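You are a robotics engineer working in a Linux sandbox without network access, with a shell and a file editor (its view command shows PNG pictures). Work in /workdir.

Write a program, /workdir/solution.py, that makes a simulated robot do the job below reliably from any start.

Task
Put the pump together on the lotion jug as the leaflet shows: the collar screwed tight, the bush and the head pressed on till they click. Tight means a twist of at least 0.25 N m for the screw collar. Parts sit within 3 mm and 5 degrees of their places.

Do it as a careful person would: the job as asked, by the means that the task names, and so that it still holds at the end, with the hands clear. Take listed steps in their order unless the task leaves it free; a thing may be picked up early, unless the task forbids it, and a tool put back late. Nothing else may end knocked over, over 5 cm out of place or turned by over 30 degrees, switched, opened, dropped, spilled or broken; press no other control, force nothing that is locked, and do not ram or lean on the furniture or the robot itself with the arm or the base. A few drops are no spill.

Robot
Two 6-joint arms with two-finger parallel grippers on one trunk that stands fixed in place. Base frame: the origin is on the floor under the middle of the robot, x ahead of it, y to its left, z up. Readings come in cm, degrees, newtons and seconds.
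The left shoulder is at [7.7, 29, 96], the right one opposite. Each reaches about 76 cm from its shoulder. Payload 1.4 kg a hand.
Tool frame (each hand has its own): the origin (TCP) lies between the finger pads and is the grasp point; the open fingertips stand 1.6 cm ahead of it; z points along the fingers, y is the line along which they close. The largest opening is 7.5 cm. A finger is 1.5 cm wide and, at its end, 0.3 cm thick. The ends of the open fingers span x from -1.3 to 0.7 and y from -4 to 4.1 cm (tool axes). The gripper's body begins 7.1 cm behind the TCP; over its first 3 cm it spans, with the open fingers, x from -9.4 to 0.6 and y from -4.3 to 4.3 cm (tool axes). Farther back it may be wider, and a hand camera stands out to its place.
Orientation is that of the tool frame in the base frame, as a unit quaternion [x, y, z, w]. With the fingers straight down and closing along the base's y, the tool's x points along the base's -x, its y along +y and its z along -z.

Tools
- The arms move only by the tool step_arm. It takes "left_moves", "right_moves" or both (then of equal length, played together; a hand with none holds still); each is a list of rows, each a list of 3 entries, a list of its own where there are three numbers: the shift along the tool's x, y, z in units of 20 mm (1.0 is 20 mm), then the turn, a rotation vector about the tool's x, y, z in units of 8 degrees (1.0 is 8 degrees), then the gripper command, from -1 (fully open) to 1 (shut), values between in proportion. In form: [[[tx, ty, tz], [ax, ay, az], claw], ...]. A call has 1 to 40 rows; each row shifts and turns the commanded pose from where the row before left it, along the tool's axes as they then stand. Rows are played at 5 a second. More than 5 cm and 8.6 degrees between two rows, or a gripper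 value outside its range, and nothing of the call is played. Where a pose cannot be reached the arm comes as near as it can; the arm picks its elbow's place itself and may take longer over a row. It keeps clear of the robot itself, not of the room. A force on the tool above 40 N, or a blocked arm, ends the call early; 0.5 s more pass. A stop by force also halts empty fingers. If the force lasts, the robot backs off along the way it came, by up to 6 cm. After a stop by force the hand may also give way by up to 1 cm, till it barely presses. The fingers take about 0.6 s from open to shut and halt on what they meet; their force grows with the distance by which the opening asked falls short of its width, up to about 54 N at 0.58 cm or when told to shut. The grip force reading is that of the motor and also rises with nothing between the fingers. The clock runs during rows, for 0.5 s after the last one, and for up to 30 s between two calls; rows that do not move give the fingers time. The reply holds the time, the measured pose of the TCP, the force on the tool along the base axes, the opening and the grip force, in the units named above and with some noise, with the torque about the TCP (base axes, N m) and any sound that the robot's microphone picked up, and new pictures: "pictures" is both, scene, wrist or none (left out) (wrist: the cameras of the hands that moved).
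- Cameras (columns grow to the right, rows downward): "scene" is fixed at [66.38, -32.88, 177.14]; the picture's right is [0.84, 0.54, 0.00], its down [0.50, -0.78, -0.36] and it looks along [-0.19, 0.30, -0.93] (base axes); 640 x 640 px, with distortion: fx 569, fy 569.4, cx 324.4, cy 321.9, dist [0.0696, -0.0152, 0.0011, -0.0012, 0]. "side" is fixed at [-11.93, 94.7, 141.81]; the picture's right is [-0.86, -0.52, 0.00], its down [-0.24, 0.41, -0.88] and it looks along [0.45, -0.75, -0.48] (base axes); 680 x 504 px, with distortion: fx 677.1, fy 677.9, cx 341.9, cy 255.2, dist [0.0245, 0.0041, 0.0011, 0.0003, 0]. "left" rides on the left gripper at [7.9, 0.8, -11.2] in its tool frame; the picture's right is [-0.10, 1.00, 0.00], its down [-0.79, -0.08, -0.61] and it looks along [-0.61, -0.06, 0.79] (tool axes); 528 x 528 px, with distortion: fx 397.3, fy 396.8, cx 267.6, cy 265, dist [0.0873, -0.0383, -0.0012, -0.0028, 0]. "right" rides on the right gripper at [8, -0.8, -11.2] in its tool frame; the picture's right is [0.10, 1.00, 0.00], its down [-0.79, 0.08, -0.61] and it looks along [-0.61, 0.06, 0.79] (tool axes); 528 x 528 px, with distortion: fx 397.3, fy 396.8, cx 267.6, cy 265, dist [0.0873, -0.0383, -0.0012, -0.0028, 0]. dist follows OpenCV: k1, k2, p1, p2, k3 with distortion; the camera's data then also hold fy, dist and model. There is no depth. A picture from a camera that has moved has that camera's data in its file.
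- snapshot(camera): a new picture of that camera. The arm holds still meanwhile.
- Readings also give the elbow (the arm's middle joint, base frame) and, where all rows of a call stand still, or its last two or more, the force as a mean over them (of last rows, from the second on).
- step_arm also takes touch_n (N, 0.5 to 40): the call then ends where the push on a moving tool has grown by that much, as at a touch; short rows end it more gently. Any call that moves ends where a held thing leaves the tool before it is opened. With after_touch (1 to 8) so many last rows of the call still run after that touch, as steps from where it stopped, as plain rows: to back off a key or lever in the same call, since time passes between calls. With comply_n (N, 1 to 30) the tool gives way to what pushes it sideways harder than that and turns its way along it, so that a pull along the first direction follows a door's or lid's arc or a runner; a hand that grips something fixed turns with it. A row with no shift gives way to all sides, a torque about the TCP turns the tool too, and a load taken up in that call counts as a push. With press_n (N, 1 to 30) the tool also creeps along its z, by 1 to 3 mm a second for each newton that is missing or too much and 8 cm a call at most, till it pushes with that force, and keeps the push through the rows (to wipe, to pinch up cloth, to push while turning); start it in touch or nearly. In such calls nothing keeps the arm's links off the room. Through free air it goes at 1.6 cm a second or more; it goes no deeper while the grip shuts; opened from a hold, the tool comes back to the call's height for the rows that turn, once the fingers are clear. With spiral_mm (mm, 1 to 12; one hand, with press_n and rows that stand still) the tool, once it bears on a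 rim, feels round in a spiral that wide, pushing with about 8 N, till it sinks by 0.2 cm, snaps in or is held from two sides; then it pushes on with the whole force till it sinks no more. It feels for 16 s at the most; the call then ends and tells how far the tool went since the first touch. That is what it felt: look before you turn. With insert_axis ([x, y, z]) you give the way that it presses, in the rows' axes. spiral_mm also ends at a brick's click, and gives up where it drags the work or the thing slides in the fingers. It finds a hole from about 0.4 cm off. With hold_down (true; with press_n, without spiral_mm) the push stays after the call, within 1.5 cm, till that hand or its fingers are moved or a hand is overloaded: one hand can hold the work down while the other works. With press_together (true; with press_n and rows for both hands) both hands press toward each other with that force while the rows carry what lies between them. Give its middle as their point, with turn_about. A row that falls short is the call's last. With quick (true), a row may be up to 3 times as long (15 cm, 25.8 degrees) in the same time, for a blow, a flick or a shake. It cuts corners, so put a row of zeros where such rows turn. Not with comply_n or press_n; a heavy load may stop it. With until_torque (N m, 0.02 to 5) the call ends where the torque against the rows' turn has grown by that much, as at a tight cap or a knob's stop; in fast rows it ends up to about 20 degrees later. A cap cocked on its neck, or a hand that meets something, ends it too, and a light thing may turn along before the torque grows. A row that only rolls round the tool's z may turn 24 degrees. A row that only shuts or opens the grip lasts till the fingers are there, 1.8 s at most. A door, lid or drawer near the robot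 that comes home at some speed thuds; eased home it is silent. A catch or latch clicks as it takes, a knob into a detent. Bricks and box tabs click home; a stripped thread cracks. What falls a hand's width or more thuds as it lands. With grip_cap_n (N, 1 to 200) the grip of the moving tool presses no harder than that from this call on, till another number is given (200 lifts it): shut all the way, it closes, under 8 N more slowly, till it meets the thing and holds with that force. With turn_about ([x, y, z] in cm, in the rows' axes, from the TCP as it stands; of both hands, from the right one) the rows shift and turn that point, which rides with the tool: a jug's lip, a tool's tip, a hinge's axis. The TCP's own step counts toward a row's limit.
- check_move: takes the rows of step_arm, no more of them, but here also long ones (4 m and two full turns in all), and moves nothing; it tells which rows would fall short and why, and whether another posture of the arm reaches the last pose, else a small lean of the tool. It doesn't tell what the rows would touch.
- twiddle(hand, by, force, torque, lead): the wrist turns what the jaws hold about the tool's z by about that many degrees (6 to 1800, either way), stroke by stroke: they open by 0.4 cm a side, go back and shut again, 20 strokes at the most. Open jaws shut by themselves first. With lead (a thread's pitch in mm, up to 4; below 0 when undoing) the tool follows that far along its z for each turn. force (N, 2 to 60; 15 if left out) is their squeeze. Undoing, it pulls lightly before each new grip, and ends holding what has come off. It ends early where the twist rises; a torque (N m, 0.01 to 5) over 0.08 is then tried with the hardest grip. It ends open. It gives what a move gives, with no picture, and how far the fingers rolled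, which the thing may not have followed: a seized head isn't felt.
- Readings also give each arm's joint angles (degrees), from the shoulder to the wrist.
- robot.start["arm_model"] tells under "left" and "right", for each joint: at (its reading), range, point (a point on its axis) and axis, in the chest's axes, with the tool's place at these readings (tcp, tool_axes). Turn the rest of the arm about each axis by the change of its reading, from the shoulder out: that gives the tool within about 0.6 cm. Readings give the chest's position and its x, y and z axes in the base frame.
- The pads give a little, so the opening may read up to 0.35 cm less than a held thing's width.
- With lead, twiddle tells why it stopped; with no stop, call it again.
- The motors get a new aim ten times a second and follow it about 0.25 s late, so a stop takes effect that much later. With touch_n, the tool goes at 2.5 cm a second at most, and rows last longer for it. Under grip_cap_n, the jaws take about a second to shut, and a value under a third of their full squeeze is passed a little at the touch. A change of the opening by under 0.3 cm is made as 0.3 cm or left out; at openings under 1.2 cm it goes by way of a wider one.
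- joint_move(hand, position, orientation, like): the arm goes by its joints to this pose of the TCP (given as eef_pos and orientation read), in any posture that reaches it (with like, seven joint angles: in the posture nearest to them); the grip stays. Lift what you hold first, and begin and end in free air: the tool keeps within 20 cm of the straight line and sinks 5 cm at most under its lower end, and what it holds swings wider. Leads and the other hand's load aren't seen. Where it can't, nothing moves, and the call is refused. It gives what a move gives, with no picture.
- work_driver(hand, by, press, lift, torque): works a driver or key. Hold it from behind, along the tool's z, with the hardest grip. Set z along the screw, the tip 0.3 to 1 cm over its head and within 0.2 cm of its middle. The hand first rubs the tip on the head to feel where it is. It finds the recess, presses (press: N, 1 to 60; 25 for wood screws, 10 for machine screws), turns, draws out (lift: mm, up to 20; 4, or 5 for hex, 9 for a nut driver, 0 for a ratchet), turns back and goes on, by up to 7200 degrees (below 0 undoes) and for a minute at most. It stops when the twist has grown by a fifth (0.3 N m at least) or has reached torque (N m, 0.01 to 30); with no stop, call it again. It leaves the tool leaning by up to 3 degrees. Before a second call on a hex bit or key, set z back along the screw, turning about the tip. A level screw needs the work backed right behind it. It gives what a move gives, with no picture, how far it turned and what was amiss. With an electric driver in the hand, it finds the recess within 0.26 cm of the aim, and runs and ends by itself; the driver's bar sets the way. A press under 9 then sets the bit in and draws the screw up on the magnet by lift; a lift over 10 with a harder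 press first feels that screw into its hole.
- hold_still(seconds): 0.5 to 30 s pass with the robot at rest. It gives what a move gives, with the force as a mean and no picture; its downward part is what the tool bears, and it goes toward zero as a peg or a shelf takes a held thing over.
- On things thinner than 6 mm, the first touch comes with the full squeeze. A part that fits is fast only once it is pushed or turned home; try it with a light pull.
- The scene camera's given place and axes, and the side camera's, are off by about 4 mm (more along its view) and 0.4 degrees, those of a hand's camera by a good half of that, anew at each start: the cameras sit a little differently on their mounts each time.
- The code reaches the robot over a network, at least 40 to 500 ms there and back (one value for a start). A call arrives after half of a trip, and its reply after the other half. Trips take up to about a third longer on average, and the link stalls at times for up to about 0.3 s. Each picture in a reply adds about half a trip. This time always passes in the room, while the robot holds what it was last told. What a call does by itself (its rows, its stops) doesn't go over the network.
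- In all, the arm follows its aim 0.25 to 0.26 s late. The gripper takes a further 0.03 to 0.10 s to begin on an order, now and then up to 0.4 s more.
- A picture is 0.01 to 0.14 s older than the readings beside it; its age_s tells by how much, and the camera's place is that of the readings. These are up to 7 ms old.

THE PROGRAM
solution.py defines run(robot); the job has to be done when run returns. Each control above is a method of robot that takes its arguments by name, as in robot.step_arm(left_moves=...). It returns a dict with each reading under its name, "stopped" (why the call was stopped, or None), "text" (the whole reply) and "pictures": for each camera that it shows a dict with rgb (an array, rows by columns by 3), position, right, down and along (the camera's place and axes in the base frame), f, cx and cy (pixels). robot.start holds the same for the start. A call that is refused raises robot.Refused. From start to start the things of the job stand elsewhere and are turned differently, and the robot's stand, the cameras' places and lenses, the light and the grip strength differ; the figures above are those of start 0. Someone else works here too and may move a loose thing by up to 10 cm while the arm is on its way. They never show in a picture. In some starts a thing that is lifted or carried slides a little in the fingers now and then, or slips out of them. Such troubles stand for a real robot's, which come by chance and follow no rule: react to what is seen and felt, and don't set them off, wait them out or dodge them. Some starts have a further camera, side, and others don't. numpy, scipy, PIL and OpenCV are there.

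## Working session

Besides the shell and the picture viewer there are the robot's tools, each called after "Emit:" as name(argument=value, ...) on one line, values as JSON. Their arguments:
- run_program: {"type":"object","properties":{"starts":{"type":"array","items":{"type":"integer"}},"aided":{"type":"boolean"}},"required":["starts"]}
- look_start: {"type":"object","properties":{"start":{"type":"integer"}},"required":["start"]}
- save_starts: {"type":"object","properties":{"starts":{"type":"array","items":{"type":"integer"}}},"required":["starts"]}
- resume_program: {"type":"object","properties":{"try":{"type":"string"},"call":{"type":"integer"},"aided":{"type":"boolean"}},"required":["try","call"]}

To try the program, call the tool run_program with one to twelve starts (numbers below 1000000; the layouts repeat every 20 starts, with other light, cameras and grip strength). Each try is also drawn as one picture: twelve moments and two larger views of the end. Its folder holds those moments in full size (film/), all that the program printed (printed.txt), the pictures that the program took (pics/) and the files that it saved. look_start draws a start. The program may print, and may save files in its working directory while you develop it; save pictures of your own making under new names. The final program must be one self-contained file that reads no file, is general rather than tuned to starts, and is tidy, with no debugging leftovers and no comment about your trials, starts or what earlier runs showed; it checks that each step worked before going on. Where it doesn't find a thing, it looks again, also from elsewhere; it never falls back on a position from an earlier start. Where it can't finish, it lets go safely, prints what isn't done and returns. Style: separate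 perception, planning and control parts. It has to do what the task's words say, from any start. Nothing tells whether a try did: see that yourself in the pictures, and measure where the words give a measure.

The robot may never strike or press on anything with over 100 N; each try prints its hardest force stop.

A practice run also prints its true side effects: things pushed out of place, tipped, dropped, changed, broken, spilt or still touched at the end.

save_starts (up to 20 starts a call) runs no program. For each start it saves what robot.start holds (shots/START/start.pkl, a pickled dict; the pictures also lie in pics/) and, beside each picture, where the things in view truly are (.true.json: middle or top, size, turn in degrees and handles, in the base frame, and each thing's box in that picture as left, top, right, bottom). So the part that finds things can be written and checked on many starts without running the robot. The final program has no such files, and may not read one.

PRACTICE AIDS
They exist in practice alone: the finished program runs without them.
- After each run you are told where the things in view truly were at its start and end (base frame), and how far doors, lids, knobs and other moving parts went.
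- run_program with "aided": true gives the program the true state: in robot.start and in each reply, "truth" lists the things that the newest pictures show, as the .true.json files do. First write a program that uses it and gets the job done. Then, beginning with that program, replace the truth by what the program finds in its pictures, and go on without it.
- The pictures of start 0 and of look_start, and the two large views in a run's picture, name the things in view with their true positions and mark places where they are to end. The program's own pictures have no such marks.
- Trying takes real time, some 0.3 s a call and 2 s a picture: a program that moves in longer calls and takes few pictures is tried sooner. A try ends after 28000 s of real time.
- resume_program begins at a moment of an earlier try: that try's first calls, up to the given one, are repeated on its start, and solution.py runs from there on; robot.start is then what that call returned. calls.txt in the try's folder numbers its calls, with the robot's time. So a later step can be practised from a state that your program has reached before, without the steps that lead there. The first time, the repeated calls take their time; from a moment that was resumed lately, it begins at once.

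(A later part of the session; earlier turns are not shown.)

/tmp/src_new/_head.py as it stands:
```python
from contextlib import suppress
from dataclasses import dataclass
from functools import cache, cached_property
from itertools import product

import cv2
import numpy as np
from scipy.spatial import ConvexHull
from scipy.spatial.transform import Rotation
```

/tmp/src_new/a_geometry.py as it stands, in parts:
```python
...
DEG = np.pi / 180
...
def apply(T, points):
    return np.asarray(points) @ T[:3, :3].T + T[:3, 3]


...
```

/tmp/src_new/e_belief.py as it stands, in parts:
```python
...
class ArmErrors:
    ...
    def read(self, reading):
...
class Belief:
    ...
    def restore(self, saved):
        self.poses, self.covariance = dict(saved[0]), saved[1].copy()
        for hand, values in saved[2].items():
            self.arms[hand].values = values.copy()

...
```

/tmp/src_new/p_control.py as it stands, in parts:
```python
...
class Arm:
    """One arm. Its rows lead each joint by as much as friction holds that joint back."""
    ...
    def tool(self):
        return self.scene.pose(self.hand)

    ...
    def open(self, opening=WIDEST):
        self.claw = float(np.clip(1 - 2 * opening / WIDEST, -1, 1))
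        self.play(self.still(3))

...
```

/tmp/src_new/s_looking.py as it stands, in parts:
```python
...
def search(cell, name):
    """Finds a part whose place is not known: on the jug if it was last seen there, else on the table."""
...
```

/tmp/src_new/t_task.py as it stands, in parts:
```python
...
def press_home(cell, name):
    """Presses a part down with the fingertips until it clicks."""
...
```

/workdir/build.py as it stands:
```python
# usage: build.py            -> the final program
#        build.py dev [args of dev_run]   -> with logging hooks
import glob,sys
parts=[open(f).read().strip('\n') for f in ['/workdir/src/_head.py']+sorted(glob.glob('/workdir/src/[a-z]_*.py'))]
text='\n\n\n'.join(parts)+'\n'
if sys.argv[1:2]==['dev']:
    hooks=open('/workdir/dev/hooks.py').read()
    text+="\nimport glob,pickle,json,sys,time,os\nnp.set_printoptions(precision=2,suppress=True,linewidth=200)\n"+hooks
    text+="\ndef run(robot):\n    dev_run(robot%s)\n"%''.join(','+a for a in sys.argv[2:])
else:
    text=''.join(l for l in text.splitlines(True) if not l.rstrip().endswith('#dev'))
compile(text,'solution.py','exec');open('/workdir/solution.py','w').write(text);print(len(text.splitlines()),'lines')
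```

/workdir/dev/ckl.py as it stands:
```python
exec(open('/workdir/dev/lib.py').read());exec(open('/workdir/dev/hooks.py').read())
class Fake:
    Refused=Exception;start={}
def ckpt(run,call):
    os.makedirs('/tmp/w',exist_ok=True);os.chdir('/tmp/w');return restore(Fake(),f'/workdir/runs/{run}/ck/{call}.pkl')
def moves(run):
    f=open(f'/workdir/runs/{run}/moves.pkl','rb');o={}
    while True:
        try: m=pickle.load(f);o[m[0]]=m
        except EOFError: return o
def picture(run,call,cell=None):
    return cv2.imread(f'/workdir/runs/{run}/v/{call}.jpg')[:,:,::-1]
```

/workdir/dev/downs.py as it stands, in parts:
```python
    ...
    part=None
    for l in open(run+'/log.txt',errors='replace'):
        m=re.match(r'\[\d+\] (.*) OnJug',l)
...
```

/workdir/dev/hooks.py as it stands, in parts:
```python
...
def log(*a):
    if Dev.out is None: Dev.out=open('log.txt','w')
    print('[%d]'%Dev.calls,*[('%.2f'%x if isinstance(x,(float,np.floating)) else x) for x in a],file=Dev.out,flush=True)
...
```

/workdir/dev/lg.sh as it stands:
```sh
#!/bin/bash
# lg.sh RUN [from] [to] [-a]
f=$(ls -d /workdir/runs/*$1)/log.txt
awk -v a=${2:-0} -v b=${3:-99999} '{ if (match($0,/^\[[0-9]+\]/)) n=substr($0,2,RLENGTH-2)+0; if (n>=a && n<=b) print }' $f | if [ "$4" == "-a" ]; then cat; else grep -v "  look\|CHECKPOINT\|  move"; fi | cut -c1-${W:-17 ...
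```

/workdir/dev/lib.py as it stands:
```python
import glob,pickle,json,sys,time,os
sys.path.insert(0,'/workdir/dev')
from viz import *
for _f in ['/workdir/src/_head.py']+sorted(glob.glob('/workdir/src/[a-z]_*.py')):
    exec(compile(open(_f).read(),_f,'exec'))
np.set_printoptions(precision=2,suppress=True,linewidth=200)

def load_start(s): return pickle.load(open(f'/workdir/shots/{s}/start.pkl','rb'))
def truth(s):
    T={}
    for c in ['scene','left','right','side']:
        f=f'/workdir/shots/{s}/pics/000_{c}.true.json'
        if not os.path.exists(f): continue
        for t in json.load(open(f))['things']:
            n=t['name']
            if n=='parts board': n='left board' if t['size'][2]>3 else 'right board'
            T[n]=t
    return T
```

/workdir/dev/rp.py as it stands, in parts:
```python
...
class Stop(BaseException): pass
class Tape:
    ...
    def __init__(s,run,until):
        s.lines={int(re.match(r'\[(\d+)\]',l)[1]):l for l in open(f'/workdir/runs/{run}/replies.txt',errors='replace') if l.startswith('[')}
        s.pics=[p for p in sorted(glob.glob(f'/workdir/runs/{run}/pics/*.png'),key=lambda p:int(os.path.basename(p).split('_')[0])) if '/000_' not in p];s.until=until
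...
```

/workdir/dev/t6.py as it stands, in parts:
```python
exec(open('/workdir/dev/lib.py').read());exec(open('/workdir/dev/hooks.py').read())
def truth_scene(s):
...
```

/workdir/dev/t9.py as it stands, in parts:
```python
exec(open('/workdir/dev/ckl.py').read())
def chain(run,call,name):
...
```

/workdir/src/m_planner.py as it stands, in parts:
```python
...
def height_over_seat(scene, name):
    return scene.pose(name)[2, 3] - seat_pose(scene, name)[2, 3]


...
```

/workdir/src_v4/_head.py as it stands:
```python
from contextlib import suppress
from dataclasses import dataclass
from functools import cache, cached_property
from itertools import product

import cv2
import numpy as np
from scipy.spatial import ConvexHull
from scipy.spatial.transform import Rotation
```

```bash
cd /workdir; cat > /tmp/t.py <<'E'
exec(open('/workdir/dev/ckl.py').read())
import glob,re
for r in sorted(glob.glob('/workdir/runs/03[01]_*')):
    run=os.path.basename(r);cks=sorted(int(os.path.basename(p)[:-4]) for p in glob.glob(f'{r}/ck/*.pkl'));o=[]
    for c in cks[-7:]:
        st=pickle.load(open(f'{r}/ck/{c}.pkl','rb'))
        if st['parents'].get('clip')=='jug': o.append((st['truth']['clip']['yaw'],st['truth']['jug']['centre'],st['truth']['head']['yaw'],c))
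    if len(o)<2: continue
    L=open(r+'/log.txt',errors='replace').read();h=re.findall(r'head OnJug (.*)',L)[-1];d=re.findall(r'\[(\d+)\] down at',L)[-1];sn=re.findall(r'\[(\d+)\] SOUND snap',L)[-1]
    F=[]
    for l in open(r+'/replies.txt',errors='replace'):
        m=re.match(r'\[(\d+)\]',l)
        if m and int(sn)-1<=int(m[1])<=int(sn): F.append(re.search(('left' if h[0]=='l' else 'right')+r'_force: (\[.*?\])',l)[1])
    print(run[-3:],o[0][0],o[-1][0],'head',o[-1][2],np.subtract(o[-1][1],o[0][1]).round(1),h[:14],int(sn)-int(d),*F)
E
OMP_NUM_THREADS=1 python /tmp/t.py
```

```text
222 -92.0 -92.0 head -93.0 [0. 0. 0.] r 2.4 ->163/19 4 [-3.1, 1.8, 16.6] [-3.1, -1.8, 12.0]
223 -92.0 -90.0 head -93.0 [0. 0. 0.] r 0.1 ->-2/30  4 [0.3, 0.8, 13.6] [-1.1, 0.2, 10.1]
227 -93.0 -93.0 head -93.0 [0. 0. 0.] r 0.0 ->27/20  4 [0.9, 0.3, 15.1] [0.6, -0.3, 13.2]
228 -91.0 -91.0 head -93.0 [0. 0. 0.] l 0.3 ->-16/42 4 [-5.4, 4.6, 11.1] [0.0, -0.8, 14.1]
229 -92.0 -92.0 head -92.0 [0. 0. 0.] r 0.1 ->-1/30  4 [-2.5, -1.1, 14.1] [-2.5, -0.8, 14.8]
230 -93.0 -93.0 head -93.0 [0. 0. 0.] r 0.1 ->42/10  4 [-1.8, -2.6, 14.7] [1.6, 0.8, 14.4]
232 -92.0 -92.0 head -93.0 [0. 0. 0.] r 0.0 ->42/20  4 [-2.4, -1.1, 10.9] [-2.5, -0.4, 10.9]
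234 -90.0 -91.0 head -93.0 [0. 0. 0.] r 3.5 ->151/19 5 [-3.9, -2.0, 13.5] [-0.6, 1.7, 17.2]
235 -93.0 -93.0 head -93.0 [0. 0. 0.] r 0.1 ->-3/20  5 [-0.3, 1.5, 16.4] [-2.1, -1.7, 12.8]
237 -94.0 -94.0 head -93.0 [0. 0. 0.] r 0.1 ->11/31  4 [-1.5, 0.2, 15.4] [-2.3, -1.9, 14.1]
238 86.0 87.0 head -94.0 [0. 0. 0.] r 0.1 ->41/30  5 [-2.0, -1.0, 15.9] [0.0, -0.7, 17.8]
240 -93.0 -93.0 head -92.0 [0. 0. 0.] r 0.1 ->11/30  4 [-1.0, -0.7, 14.4] [-1.2, -0.6, 12.9]
242 -93.0 -94.0 head -93.0 [0. 0. 0.] r 2.5 ->162/20 4 [-4.1, -1.2, 11.9] [-2.4, -1.6, 12.7]
244 -93.0 -97.0 head -93.0 [0. 0. 0.] r 0.4 ->27/30  4 [-3.8, -1.1, 11.0] [-4.4, -3.1, 10.9]
245 -93.0 -90.0 head -93.0 [0. 0. 0.] r 0.4 ->10/30  5 [-1.5, -2.6, 13.5] [0.6, -0.7, 12.6]
251 -93.0 -95.0 head -93.0 [0. 0. 0.] r 0.3 ->13/42  4 [-5.9, -2.5, 14.7] [-5.0, -2.2, 13.8]
253 -93.0 -93.0 head -93.0 [0. 0. 0.] r 0.5 ->42/30  5 [-3.8, -3.9, 12.6] [-1.5, -1.9, 12.1]
254 -92.0 -91.0 head -92.0 [0. 0. 0.] r 3.0 ->149/20 4 [-2.8, 3.7, 17.1] [-1.9, 1.5, 15.0]
256 -93.0 -94.0 head -93.0 [0. 0. 0.] r 0.0 ->38/19  5 [-2.0, -1.9, 16.3] [-2.0, -1.2, 16.3]
```

```bash
cd /workdir
python build.py dev "ck='031_start258:249:bush:bush'"; (OMP_NUM_THREADS=1 python dev/t6.py 100,101,102,103,104,105,106,107,108,109,110,111,112,113,114,115,116,117,118,119 > /tmp/t6_new.txt 2>&1 &) ; mkdir -p /tmp/old/dev; sed 's#/workdir/src/#/workdir/src_v4/#g' dev/lib.py > /tmp/old/dev/lib.py; sed 's#/workdir/dev/lib.py#/tmp/old/dev/lib.py#' dev/t6.py > /tmp/old/dev/t6.py; (OMP_NUM_THREADS=1 python /tmp/old/dev/t6.py 100,101,102,103,104,105,106,107,108,109,110,111,112,113,114,115,116,117,118,119 > /tmp/t6_old.txt 2>&1 &); sleep 1
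```

```text
2857 lines
```

Emit:
resume_program(try="031_start258", call=249, aided=true)

```text
start 258: the program ran to its end; ended at 1328 s after 519 calls; force stops 2, the hardest at 41 N; side effects: none; picture: runs/033_start258/film.png
truly, at the start (base frame, cm): neck gasket middle [45.4, 5.2, 75.7], turned -93.0 degrees; pump barrel middle [50.9, 29.3, 75.8], turned -53.0 degrees; steel ball middle [62.4, 20.6, 75.5], turned 137.0 degrees; pump spring middle [54.1, 12.7, 77.0], turned 165.0 degrees; pump piston middle [42.4, 19.1, 78.3], turned -91.0 degrees; blue ball middle [52.1, -39.2, 75.4], turned -5.0 degrees; lock clip middle [64.4, -49.0, 75.6], turned 111.0 degrees; guide bush middle [41.9, -31.3, 75.7], turned 89.0 degrees; screw collar middle [49.6, -30.8, 75.9], turned 12.0 degrees; pump head middle [46.6, -42.3, 76.2], turned 153.0 degrees; lotion jug middle [52.5, -13.0, 80.9], turned -90.0 degrees; jug holder middle [52.5, -13.0, 75.5], turned -90.0 degrees; parts board middle [50.3, -40.8, 75.0], turned -85.0 degrees; parts board middle [52.8, 11.8, 76.1], turned -93.0 degrees
truly, at the end (base frame, cm): neck gasket middle [52.7, -12.9, 86.8], turned 112.0 degrees; pump barrel middle [52.7, -12.9, 82.2], turned -180.0 degrees; steel ball middle [52.7, -12.9, 81.2], turned 107.0 degrees; pump spring middle [52.8, -12.9, 83.4], turned 148.0 degrees; pump piston middle [52.7, -12.9, 89.2], turned -110.0 degrees; blue ball middle [52.1, -39.2, 75.4], turned -5.0 degrees; lock clip middle [64.4, -49.0, 75.6], turned 111.0 degrees; guide bush middle [52.7, -12.9, 88.3], turned 162.0 degrees; screw collar middle [49.6, -30.8, 75.9], turned 12.0 degrees; pump head middle [46.6, -42.3, 76.2], turned 153.0 degrees; parts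 board middle [50.3, -40.8, 75.0], turned -85.0 degrees
bush: a pose is out of reach
bush: a pose is out of reach
bush: a pose is out of reach
bush: a pose is out of reach
bush: a pose is out of reach
bush: a pose is out of reach
bush: a pose is out of reach
bush: a pose is out of reach
bush: a pose is out of reach
bush: a pose is out of reach
bush: the bush has not clicked
bush: the bush has not clicked
bush: the bush has not clicked
bush: the bush has not clicked
bush: the bush has not clicked
bush: the bush has not clicked
bush: the bush has not clicked
bush: the bush has not clicked
bush: the bush has not clicked
bush: the bush has not clicked
bush: the bush has not clicked
bush: the bush has not clicked
bush: the bush has not clicked
```

```bash
cd /workdir; W=150 dev/lg.sh 033_start258 0 345; diff /tmp/t6_old.txt /tmp/t6_new.txt | sed 's/([0-9]*s)//g' | cut -c1-250 | head -0
```

```text
[249] bush OnJug r 0.2 ->21/30 h0.7 w3.2
[254] SETBACK bush a pose is out of reach
[256] bush OnJug r 1.0 ->1/30 h0.7 w3.2
[261] SETBACK bush a pose is out of reach
[263] bush OnJug r 1.3 ->41/30 h0.7 w3.2
[268] SETBACK bush a pose is out of reach
[270] bush OnTable r 4.6 ->0/30 h0.0 w3.2
[279] bush OnJug r 2.8 -0/30>-9/30 h0.7 w3.2
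[285] grasp error [-0.02  0.01 -0.02  0.04 -0.02 -0.02]
[286] opening 3.08 3.20
[288] bush OnJug r 2.2 ->-9/30 h0.7 w3.2
[292] SETBACK bush a pose is out of reach
[294] bush OnJug r 2.2 ->51/30 h0.7 w3.2
[299] SETBACK bush a pose is out of reach
[301] bush OnJug r 3.2 ->51/30 h0.7 w3.2
[305] SETBACK bush a pose is out of reach
[307] bush OnTable r 6.5 ->0/30 h0.0 w3.2
[316] bush OnJug l 3.3 -60/50>-29/50 h2.0 w3.2
[325] grasp error [ 0.13  0.29 -0.18  0.12  0.22  0.22]
[326] opening 3.08 3.20
[328] bush OnJug l 2.3 ->-39/50 h2.0 w3.2
[332] SETBACK bush a pose is out of reach
[334] bush OnJug l 2.6 ->-39/52 h2.0 w3.2
[339] SETBACK bush a pose is out of reach
[341] bush OnJug l 3.4 ->-29/52 h2.0 w3.2
```

```bash
cd /workdir; W=190 dev/lg.sh 033_start258 341 420; grep -a "heard\|SOUND" runs/033_start258/log.txt | head
```

```text
[341] bush OnJug l 3.4 ->-29/52 h2.0 w3.2
[346] SETBACK bush a pose is out of reach
[348] bush OnTable l 7.8 ->-85/19 h0.0 w3.2
[357] bush OnJug l 3.0 -90/3>1/70 h0.7 w3.2
[364] grasp error [ 0.03 -0.02  0.1  -0.16 -0.15  0.09]
[365] opening 3.08 3.20
[367] bush OnJug l 2.6 ->0/69 h0.7 w3.2
[371] SETBACK bush a pose is out of reach
[373] bush OnJug l 3.5 ->-10/70 h0.7 w3.2
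[382] miss [ 0.06 -0.25  0.  ] turn 0.15 height -0.41
[386] miss [ 0.08 -0.18  0.  ] turn 1.60 height -0.57
[390] miss [0.07 0.09 0.  ] turn 0.88 height -0.31
[391] down 0 [0.1 0.2 0. ] 3.83 probe 3.60 lean 15.61
[394] down at 0.91 for 0.70
[398]   on jug bush True ['0.74/205 0.62/266 0.31/320 0.62/266', '0.72/106 0.74/98 0.73/113 0.72/107']
[398] rests bush height 0.14 miss [ 0.09 -0.09  0.  ] turn 1.21
[408] press error [ 0.07 -0.22  0.21]
[418] SOUND snap
[418] SOUND snap
```

```bash
cd /workdir; W=190 dev/lg.sh 033_start258 408 470; grep -a "^\[4\(09\|1[0-9]\|2[0-2]\)\]" runs/033_start258/replies.txt | sed 's/chest[a-z ]*: [^|]*| //g; s/[a-z]*_elbow[^|]*| //g; s/[a-z]*_joint angles[^|]*| //g; s/[a-z]*_orientation[^|]*| //g;s/[a-z]*_ft_torque[^|]*| //g; s/[a-z]* joints allow[^|]*| //g' | cut -c1-420; python - <<'E'
import pickle
for c in (220,249): 
    st=pickle.load(open(f'/workdir/runs/031_start258/ck/{c}.pkl','rb'));print(st['scene']['clicks_due'],st['scene']['sounds'])
E
```

```text
[408] press error [ 0.07 -0.22  0.21]
[418] SOUND snap
[425] pressed ['snap'] 0.04
[425] SETBACK bush the bush has not clicked
[436] press error [ 0.1  -0.17 -0.22]
[453] pressed ['snap'] 0.04
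[453] SETBACK bush the bush has not clicked
[464] press error [ 0.11  0.03 -0.1 ]
[409] step_arm {'right_moves': 4, 'pictures': 'none'} time: 785.8 | left_eef_pos: [43.17, -3.11, 97.2] | left_force: [-1.2, 0.6, -0.2] | left_mean force: [-1.12, 0.87, -0.01] | left_grip_width: 4.18 | left_grasp_force: 0.1 | right_eef_pos: [52.77, -13.21, 90.75] | right_force: [4.9, 2.1, 0.6] | right_mean force: [4.67, 2.26, 1.3] | right_grip_width: 3.37 | right_grasp_force: 0.0 | chest axes: [[1.0, 0.0, 0.0], [0.0, 
[410] step_arm {'right_moves': 3, 'pictures': 'none'} time: 787.3 | left_eef_pos: [43.17, -3.11, 97.2] | left_force: [-0.6, 0.5, -0.4] | left_mean force: [-0.87, 1.02, 0.09] | left_grip_width: 4.18 | left_grasp_force: 0.1 | right_eef_pos: [52.81, -13.2, 90.81] | right_force: [-3.2, -0.5, -1.3] | right_mean force: [-0.04, 0.93, -0.6] | right_grip_width: 2.33 | right_grasp_force: 8.2 | chest axes: [[1.0, 0.0, 0.0], [0.
[411] step_arm {'right_moves': 4, 'pictures': 'none'} time: 788.7 | left_eef_pos: [43.17, -3.11, 97.2] | left_force: [-0.5, 0.7, 0.7] | left_mean force: [-1.05, 0.89, 0.08] | left_grip_width: 4.18 | left_grasp_force: 0.1 | right_eef_pos: [52.78, -13.2, 90.58] | right_force: [0.0, 1.1, 9.7] | right_mean force: [0.91, 1.22, 9.73] | right_grip_width: 2.33 | right_grasp_force: 8.5 | chest axes: [[1.0, 0.0, 0.0002], [0.0,
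[412] step_arm {'right_moves': 3, 'pictures': 'none'} time: 789.8 | left_eef_pos: [43.18, -3.11, 97.2] | left_force: [-0.2, 0.0, 0.8] | left_mean force: [-0.99, 0.53, 0.42] | left_grip_width: 4.18 | left_grasp_force: 0.2 | right_eef_pos: [52.68, -13.08, 90.45] | right_force: [-3.7, -0.9, 12.1] | right_mean force: [-2.9, -0.87, 12.85] | right_grip_width: 2.33 | right_grasp_force: 8.4 | chest axes: [[1.0, 0.0, 0.0003],
[413] step_arm {'right_moves': 3, 'pictures': 'none'} time: 791.0 | left_eef_pos: [43.18, -3.12, 97.2] | left_force: [-0.3, 1.3, 0.5] | left_mean force: [-0.62, 0.62, 0.33] | left_grip_width: 4.18 | left_grasp_force: 0.0 | right_eef_pos: [52.74, -13.18, 90.24] | right_force: [-0.5, -0.1, 16.4] | right_mean force: [-1.7, -0.04, 18.7] | right_grip_width: 2.33 | right_grasp_force: 8.8 | chest axes: [[1.0, 0.0, 0.0004], 
[414] step_arm {'right_moves': 3, 'pictures': 'none'} time: 792.2 | left_eef_pos: [43.18, -3.12, 97.2] | left_force: [-0.4, 0.3, 0.7] | left_mean force: [-0.64, 0.58, 0.2] | left_grip_width: 4.18 | left_grasp_force: 0.1 | right_eef_pos: [52.73, -13.17, 90.16] | right_force: [-0.3, 0.1, 22.2] | right_mean force: [-3.45, -0.5, 20.44] | right_grip_width: 2.33 | right_grasp_force: 7.5 | chest axes: [[1.0, 0.0, 0.0005], [
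[415] step_arm {'right_moves': 3, 'pictures': 'none'} time: 793.3 | left_eef_pos: [43.18, -3.12, 97.2] | left_force: [-0.7, 0.1, 0.6] | left_mean force: [-0.69, 0.66, -0.07] | left_grip_width: 4.18 | left_grasp_force: 0.0 | right_eef_pos: [52.55, -13.25, 89.92] | right_force: [-3.7, -1.0, 23.5] | right_mean force: [-3.71, -0.3, 23.44] | right_grip_width: 2.33 | right_grasp_force: 7.7 | chest axes: [[1.0, 0.0, 0.0005]
[416] step_arm {'right_moves': 3, 'pictures': 'none'} time: 794.5 | left_eef_pos: [43.18, -3.12, 97.2] | left_force: [-0.1, 1.3, 0.4] | left_mean force: [-0.53, 0.61, 0.44] | left_grip_width: 4.18 | left_grasp_force: 0.0 | right_eef_pos: [52.4, -13.36, 89.66] | right_force: [-3.6, 0.6, 23.5] | right_mean force: [-2.56, 0.69, 24.33] | right_grip_width: 2.33 | right_grasp_force: 8.2 | chest axes: [[1.0, 0.0, 0.0005], [
[417] step_arm {'right_moves': 3, 'pictures': 'none'} time: 795.6 | left_eef_pos: [43.19, -3.12, 97.2] | left_force: [-0.2, 1.1, 0.6] | left_mean force: [-0.34, 0.06, 0.3] | left_grip_width: 4.18 | left_grasp_force: 0.0 | right_eef_pos: [52.29, -13.39, 89.33] | right_force: [-0.5, 1.3, 29.2] | right_mean force: [-0.1, 1.65, 28.46] | right_grip_width: 2.33 | right_grasp_force: 8.3 | chest axes: [[1.0, 0.0, 0.0006], [0
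[418] step_arm {'right_moves': 3, 'pictures': 'none'} time: 796.8 | left_eef_pos: [43.19, -3.12, 97.2] | left_force: [-0.2, 0.8, 0.4] | left_mean force: [-0.57, 0.52, 0.21] | left_grip_width: 4.18 | left_grasp_force: 0.1 | right_eef_pos: [52.26, -13.46, 89.17] | right_force: [0.0, 3.4, 35.4] | right_mean force: [-1.73, 1.74, 34.04] | right_grip_width: 2.33 | right_grasp_force: 8.5 | heard: snap
[419] step_arm {'right_moves': 3, 'pictures': 'none'} time: 798.0 | left_eef_pos: [43.19, -3.12, 97.2] | left_force: [-0.3, 0.8, 0.8] | left_mean force: [-0.56, 0.49, 0.57] | left_grip_width: 4.18 | left_grasp_force: 0.1 | right_eef_pos: [52.22, -13.43, 89.08] | right_force: [-5.3, 1.6, 37.2] | right_mean force: [-5.59, 1.2, 37.22] | right_grip_width: 2.31 | right_grasp_force: 7.4 | chest axes: [[1.0, 0.0, 0.0008], [
[420] step_arm {'right_moves': 5, 'pictures': 'none'} time: 799.5 | left_eef_pos: [43.19, -3.12, 97.2] | left_force: [-0.3, 0.9, 0.9] | left_mean force: [-0.32, 0.69, 0.7] | left_grip_width: 4.18 | left_grasp_force: 0.0 | right_eef_pos: [52.8, -13.18, 90.5] | right_force: [-4.9, -0.9, 4.7] | right_mean force: [-4.29, -0.4, 4.57] | right_grip_width: 2.2 | right_grasp_force: 2.1 | chest axes: [[1.0, 0.0, 0.0002], [0.0,
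[421] step_arm {'right_moves': 5, 'pictures': 'none'} time: 801.1 | left_eef_pos: [43.19, -3.13, 97.2] | left_force: [-0.3, 0.1, -0.1] | left_mean force: [-0.25, 0.45, 0.0] | left_grip_width: 4.18 | left_grasp_force: 0.0 | right_eef_pos: [53.01, -13.31, 90.97] | right_force: [-3.0, -1.1, -1.2] | right_mean force: [-2.93, -0.95, -1.17] | right_grip_width: 2.16 | right_grasp_force: 0.1 | chest axes: [[1.0, 0.0, 0.0], [
[422] step_arm {'right_moves': 3, 'pictures': 'none'} time: 802.5 | left_eef_pos: [43.19, -3.13, 97.2] | left_force: [-0.4, 0.7, 1.1] | left_mean force: [-0.3, 0.2, 0.17] | left_grip_width: 4.18 | left_grasp_force: 0.0 | right_eef_pos: [52.95, -13.28, 90.96] | right_force: [-4.0, -1.7, -1.3] | right_mean force: [-2.96, -0.91, -1.34] | right_grip_width: 3.37 | right_grasp_force: 0.1 | chest axes: [[1.0, 0.0, 0.0], [0.
1 []
1 []
```

```bash
cd /workdir; cat > dev/snaps.py <<'E'
import glob,re,sys,os
for r in sorted(sum([glob.glob('/workdir/runs/%s_*'%a) for a in sys.argv[1:]],[])):
    L=open(r+'/log.txt',errors='replace').read();R={int(m[1]):l for l in open(r+'/replies.txt',errors='replace') if (m:=re.match(r'\[(\d+)\]',l))}
    for m in re.finditer(r'\[(\d+)\] press error (.*)\n(?:.*\n)*?\[(\d+)\] (SOUND snap|pressed)',L):
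        l=R.get(int(m[3])-1) or R[int(m[3])-4];h='left' if 'left_moves' in l else 'right'
        print(os.path.basename(r),m[2],m[4],int(m[3])-int(m[1]),re.search(h+r'_force: (\[.*?\])',l)[1],re.search(h+r'_grip_width: (\S+)',l)[1],re.search(h+r'_grasp_force: (\S+)',l)[1])
E
python dev/snaps.py 030 031; diff <(sed 's/([0-9]*s)//g' /tmp/t6_old.txt) <(sed 's/([0-9]*s)//g' /tmp/t6_new.txt) | grep '^[<>]' | sort -k2,2 -s | cut -c1-330
```

```text
030_start222 [0.05 0.02 0.21] SOUND snap 5 [-1.9, 2.0, 15.6] 2.2 0.1
030_start223 [0.18 0.14 0.25] SOUND snap 7 [-3.7, -3.6, 18.0] 3.01 30.2
030_start227 [0.03 0.06 0.03] SOUND snap 5 [-1.8, -1.5, 16.5] 2.11 0.0
030_start228 [-0.06 -0.12 -0.08] SOUND snap 9 [-0.5, -0.6, 19.5] 3.08 30.4
030_start229 [-0.04  0.12 -0.01] SOUND snap 5 [0.1, 0.2, 15.8] 2.14 1.0
030_start230 [-0.02 -0.05  0.05] SOUND snap 5 [-1.4, -1.8, 18.4] 2.09 0.1
030_start232 [ 0.04 -0.03  0.14] SOUND snap 6 [-1.2, -0.8, 20.9] 2.17 1.2
030_start233 [-0.07  0.07  0.18] SOUND snap 6 [1.5, -0.7, 17.6] 2.1 0.1
030_start234 [0.05 0.11 0.1 ] SOUND snap 6 [-0.8, -0.6, 17.7] 2.08 0.2
030_start235 [0.1  0.   0.21] SOUND snap 5 [-2.4, -2.0, 17.5] 2.18 0.6
030_start237 [ 0.1  -0.17  0.22] SOUND snap 6 [-2.6, 2.1, 15.5] 2.21 0.7
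030_start238 [ 0.11 -0.09  0.06] SOUND snap 8 [-3.5, 0.0, 18.4] 3.05 28.9
031_start240 [-0.08  0.09 -0.03] SOUND snap 7 [-2.7, -2.4, 17.4] 2.31 0.0
031_start242 [-0.09  0.01  0.09] SOUND snap 5 [-3.2, 2.1, 14.7] 2.2 0.2
031_start244 [-0.2  -0.18 -0.07] SOUND snap 6 [-3.9, 2.2, 17.0] 2.1 0.4
031_start245 [-0.04 -0.01  0.1 ] SOUND snap 5 [-1.2, 0.8, 17.8] 2.18 0.1
031_start246 [-0.09 -0.07  0.07] SOUND snap 5 [0.8, 0.5, 17.8] 2.18 0.2
031_start251 [-0.02 -0.06 -0.04] SOUND snap 6 [-0.3, -1.0, 17.7] 2.09 0.1
031_start253 [ 0.04 -0.05  0.09] SOUND snap 5 [-2.7, 0.8, 17.2] 2.1 0.2
031_start254 [0.15 0.04 0.15] SOUND snap 5 [-1.0, -1.0, 14.1] 2.21 0.0
031_start256 [0.07 0.1  0.15] SOUND snap 5 [-2.6, -2.0, 13.0] 2.19 0.1
031_start259 [ 0.02  0.09 -0.18] SOUND snap 5 [-4.5, -1.0, 16.3] 2.13 0.1
< 108 barrel RELAY OnTable l 13.3 64/47>24/26 h0.0 w1.0 to [46. 11.] tilt 84 then OnJug l 3.2 23/11>-40/80 h3.4 w3.2  | press r30 | screw r30 | head RELAY OnTable r 3.7 -21/40>49/40 h0.0 w3.8 to [ 49. -29.] tilt 0 then OnJug r 0.9 -41/40>45/40 h0.0 w3.8 
> 108 barrel RELAY OnTable l 13.8 64/47>24/26 h0.0 w1.0 to [46. 11.] tilt 84 then OnJug l 3.2 23/11>-40/80 h3.4 w3.2  | press r30 | screw r30 | head RELAY OnTable r 3.7 -21/40>49/40 h0.0 w3.8 to [ 49. -29.] tilt 0 then OnJug r 0.9 -41/40>45/40 h0.0 w3.8 
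< 111 barrel OnJug l 5.5 -53/43>88/40 h3.4 w3.2  | spring RELAY OnTable l 4.0 16/10>-76/10 h0.0 w2.5 to [52. 28.] tilt 90 then OnJug l 1.7 104/30>-32/60 h4.8 w2.5  | press r30 | screw r30 | clip RELAY OnTable r 7.9 38/40>-25/40 h0.0 w2.6 to [ 44. -23.] tilt 0 then OnJug r 1.3 35/40>13/40 h0.1 w2.6  | head RELAY OnTable r 2.7 79/
> 111 barrel OnJug l 5.5 -53/43>88/40 h3.4 w3.2  | spring RELAY OnTable l 4.0 16/10>-76/10 h0.0 w2.5 to [52. 28.] tilt 90 then OnJug l 1.7 104/30>-32/60 h4.8 w2.5  | press r30 | screw r30 | clip RELAY OnTable r 8.4 38/40>-25/40 h0.0 w2.6 to [ 44. -23.] tilt 0 then OnJug r 1.3 35/40>13/40 h0.1 w2.6  | head RELAY OnTable r 2.7 79/
```

```bash
cd /workdir; cat > dev/rr.sh <<'E'
#!/bin/bash
# rr.sh RUN from to hand : compact replies
awk -v a=$2 -v b=$3 '{ if (match($0,/^\[[0-9]+\]/)) n=substr($0,2,RLENGTH-2)+0; if (n>=a && n<=b) print }' /workdir/runs/$1/replies.txt | python -c "
import sys,re
h='$4'
for l in sys.stdin:
    g=lambda k:(re.search(h+'_'+k+r': ([^|]*)',l) or [0,''])[1].strip()
    print(l[:l.index('}')+1].replace(\"'pictures': 'none'\",'').replace('step_arm ','')[:60],g('eef_pos'),'F',g('force'),'T',g('ft_torque'),'w',g('grip_width'),g('grasp_force'),(re.search(r'heard: [^|]*',l) or [''])[0].strip(),(re.search(r'stopped[^|]{0,60}',l) or [''])[0].strip())
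"
E
chmod +x dev/rr.sh; for r in 030_start228 030_start238; do n=$(grep -a -m1 "press error" runs/$r/log.txt | sed 's/\].*//;s/\[//'); W=200 dev/lg.sh $r $((n-10)) $((n+16)) | grep -v "^$"; dev/rr.sh $r $((n-3)) $((n+10)) $(grep -a "^\[$((n+1))\]" runs/$r/replies.txt | grep -o "left_moves\|right_moves" | sed 's/_moves//'); done
```

```text
[241] press error [-0.06 -0.12 -0.08]
[250] SOUND snap
[256] pressed ['snap'] 0.02
[256]    TRUTH bush [52.6, -3.1, 88.3] tilt 0 yaw -33.00 @ 256 belief-true [-0.31 -0.22  0.03]
[256] collar OnJug r 1.2 -39/44>31/30 h1.0 w5.4
[239] {'right_moves': 8, } [52.68, -2.99, 91.49] F [0.0, 1.0, 1.2] T [-0.02, 0.07, 0.0] w 3.38 0.0  
[242] {'right_moves': 4, } [52.58, -3.2, 90.81] F [-1.7, -2.0, -0.6] T [0.03, 0.02, -0.01] w 3.38 0.1  
[243] {'right_moves': 3, } [52.72, -3.17, 91.05] F [-4.5, -2.9, -1.2] T [-0.01, -0.05, -0.01] w 3.08 30.1  
[244] {'right_moves': 4, } [52.65, -3.19, 90.78] F [-3.1, -1.6, -0.9] T [0.0, 0.08, -0.03] w 3.08 30.4  
[245] {'right_moves': 3, } [52.54, -3.14, 90.61] F [1.3, 0.8, 5.6] T [-0.02, 0.03, 0.01] w 3.08 29.3  
[246] {'right_moves': 3, } [52.59, -3.25, 90.51] F [2.2, 1.4, 11.3] T [-0.04, 0.01, 0.01] w 3.08 29.3  
[247] {'right_moves': 3, } [52.57, -3.3, 90.42] F [-3.9, -1.4, 10.9] T [0.06, -0.06, -0.01] w 3.08 29.3  
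[248] {'right_moves': 3, } [52.49, -3.34, 90.19] F [0.4, 0.2, 18.3] T [-0.03, -0.01, -0.02] w 3.08 29.8  
[249] {'right_moves': 3, } [52.4, -3.34, 89.94] F [-0.5, -0.6, 19.5] T [0.04, -0.03, 0.0] w 3.08 30.4  
[250] {'right_moves': 3, } [52.32, -3.48, 89.55] F [-0.8, 0.7, 20.5] T [0.01, -0.05, -0.03] w 3.08 29.8 heard: snap 
[251] {'right_moves': 4, } [52.73, -3.35, 90.35] F [2.5, 0.3, -2.0] T [0.04, 0.0, -0.01] w 3.08 29.5  
[234] press error [ 0.11 -0.09  0.06]
[242] SOUND snap
[248] pressed ['snap'] 0.07
[248]    TRUTH bush [52.6, -13.0, 88.3] tilt 0 yaw 101.00 @ 248 belief-true [0.46 0.25 0.04]
[248] collar OnJug r 0.6 -0/30>20/30 h1.0 w5.4
[232] {'right_moves': 9, } [52.63, -13.28, 90.98] F [-2.9, -1.0, 0.6] T [-0.03, 0.01, 0.01] w 3.29 0.0  
[235] {'right_moves': 3, } [52.76, -13.53, 90.64] F [0.4, 0.9, -0.3] T [-0.03, 0.02, -0.02] w 3.29 0.2  
[236] {'right_moves': 3, } [52.9, -13.39, 90.97] F [-5.1, -2.0, -1.4] T [-0.01, -0.06, -0.02] w 3.05 29.5  
[237] {'right_moves': 5, } [52.83, -13.38, 90.52] F [3.5, 1.0, 4.9] T [-0.05, 0.09, -0.03] w 3.05 29.1  
[238] {'right_moves': 3, } [52.82, -13.45, 90.41] F [0.0, 0.7, 6.7] T [-0.06, 0.0, -0.04] w 3.05 28.9  
[239] {'right_moves': 3, } [52.82, -13.46, 90.31] F [-5.7, -1.4, 10.1] T [-0.02, -0.07, -0.06] w 3.05 29.5  
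[240] {'right_moves': 3, } [52.78, -13.45, 90.17] F [0.4, 1.1, 17.5] T [0.04, -0.03, -0.05] w 3.05 29.0  
[241] {'right_moves': 3, } [52.76, -13.4, 90.1] F [-3.5, 0.0, 18.4] T [0.06, -0.09, 0.0] w 3.05 28.9  
[242] {'right_moves': 3, } [52.7, -13.47, 89.7] F [-1.6, 0.2, 19.6] T [0.03, -0.05, 0.02] w 3.05 29.1 heard: snap 
[243] {'right_moves': 3, } [52.9, -13.37, 90.26] F [-2.8, -0.7, -2.3] T [0.01, 0.0, -0.02] w 3.05 29.4  
[244] {'right_moves': 7, } [52.81, -13.18, 91.16] F [0.2, 0.2, -1.8] T [0.05, -0.01, 0.03] w 3.05 28.6  
```

```bash
cd /workdir; sed 's#/workdir/dev/lib.py#/tmp/old/dev/lib.py#' dev/ckl.py > /tmp/old/dev/ckl.py; sed 's#/workdir/dev/ckl.py#/tmp/old/dev/ckl.py#' dev/rp.py > /tmp/old/dev/rp.py; cat > /tmp/t.py <<'E'
exec(open('/tmp/old/dev/rp.py').read())
_p=Arm.press_till_click
def spy(self,point,travel):
    s=self.scene;low=lambda:apply(self.tool,[[.67,0,1.46]])[0,2]-point[2]
    rec.append('lean %.0f h %.2f w %.2f gap %.2f |'%(np.arccos(-self.tool[2,2])/DEG,height_over_seat(s,'bush'),self.opening,low()))
    play=self.play
    def pl(*a,**k):
        r=play(*a,**k);f=r[self.hand+'_mean force'][2];rec.append('%.2f:%.0f'%(low(),f));pts.append((low(),f));return r
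    self.play=pl;_p(self,point,travel);raise Stop(0)
Arm.press_till_click=spy
for r in sorted(glob.glob('/workdir/runs/03[01]_*'))[int(sys.argv[1])::2]:
    L=open(r+'/log.txt',errors='replace').read();m=re.search(r'before press_home bush (\d+)',L)
    if not m: continue
    rec=[];pts=[];os.makedirs('/tmp/w',exist_ok=True);os.chdir('/tmp/w');run=os.path.basename(r);cell=restore(Tape(run,9999),f'{r}/ck/{m[1]}.pkl')
    try: press_home(cell,'bush')
    except (Stop,Setback,AssertionError) as e: pass
    print(run[-3:],*rec[:-1],flush=True)
E
(OMP_NUM_THREADS=1 python /tmp/t.py 0 > /tmp/o0.txt 2>&1 &); OMP_NUM_THREADS=1 python /tmp/t.py 1 > /tmp/o1.txt 2>&1; sleep 10; cat /tmp/o0.txt /tmp/o1.txt | sort
```

```text
222 lean 10 h 0.15 w 2.20 gap 0.01 | -0.11:15 -0.18:16 -0.34:21
223 lean 20 h 0.16 w 3.38 gap 0.14 | 0.14:0 0.03:6 -0.12:7 -0.23:15 -0.35:18 -0.51:21
227 lean 15 h 0.16 w 2.11 gap 0.19 | 0.06:9 -0.07:13 -0.16:16 -0.31:19
228 lean 25 h 0.09 w 3.08 gap 0.17 | -0.09:-0 -0.26:4 -0.36:11 -0.45:11 -0.68:18 -0.93:19 -1.32:20
229 lean 20 h 0.14 w 2.14 gap 0.15 | 0.03:10 -0.10:15 -0.30:19
230 lean 10 h 0.17 w 2.09 gap 0.25 | 0.02:10 -0.10:14 -0.16:18 -0.32:21
232 lean 15 h 0.13 w 2.17 gap 0.13 | 0.05:9 -0.09:14 -0.20:15 -0.27:20 -0.55:24
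233 lean 10 h 0.15 w 2.10 gap 0.04 | -0.12:13 -0.17:15 -0.27:18 -0.39:21
234 lean 15 h 0.13 w 2.08 gap 0.38 | 0.06:6 -0.03:12 -0.14:16 -0.30:21
235 lean 15 h 0.15 w 2.18 gap 0.08 | -0.05:11 -0.22:17 -0.31:18 -0.46:21
237 lean 15 h 0.14 w 2.18 gap 0.21 | 0.02:9 -0.10:13 -0.17:16 -0.35:20
238 lean 20 h 0.11 w 3.05 gap 0.31 | -0.14:6 -0.25:7 -0.36:10 -0.49:18 -0.57:18 -0.98:20
240 lean 20 h 0.16 w 2.31 gap 0.21 | 0.09:7 -0.05:12 -0.18:15 -0.29:18 -0.46:21
242 lean 15 h 0.15 w 2.20 gap 0.02 | -0.07:5 -0.16:13 -0.24:15 -0.40:19
244 lean 25 h 0.15 w 2.10 gap 0.25 | 0.03:5 -0.14:14 -0.28:17 -0.46:22
245 lean 15 h 0.16 w 2.18 gap 0.29 | 0.02:8 -0.13:14 -0.18:18 -0.34:22
246 lean 15 h 0.15 w 2.18 gap 0.25 | 0.05:9 -0.08:15 -0.18:18 -0.31:21
251 lean 30 h 0.14 w 2.09 gap 0.46 | 0.21:2 -0.05:9 -0.15:14 -0.33:17 -0.58:22
253 lean 15 h 0.16 w 2.10 gap 0.26 | 0.01:9 -0.11:14 -0.20:16 -0.34:21
254 lean 15 h 0.14 w 2.21 gap 0.16 | -0.00:12 -0.14:15 -0.30:20
256 lean 15 h 0.14 w 2.19 gap 0.28 | 0.06:11 -0.07:13 -0.25:18
259 lean 25 h 0.13 w 2.13 gap 0.20 | -0.05:9 -0.20:12 -0.32:17 -0.52:22
```

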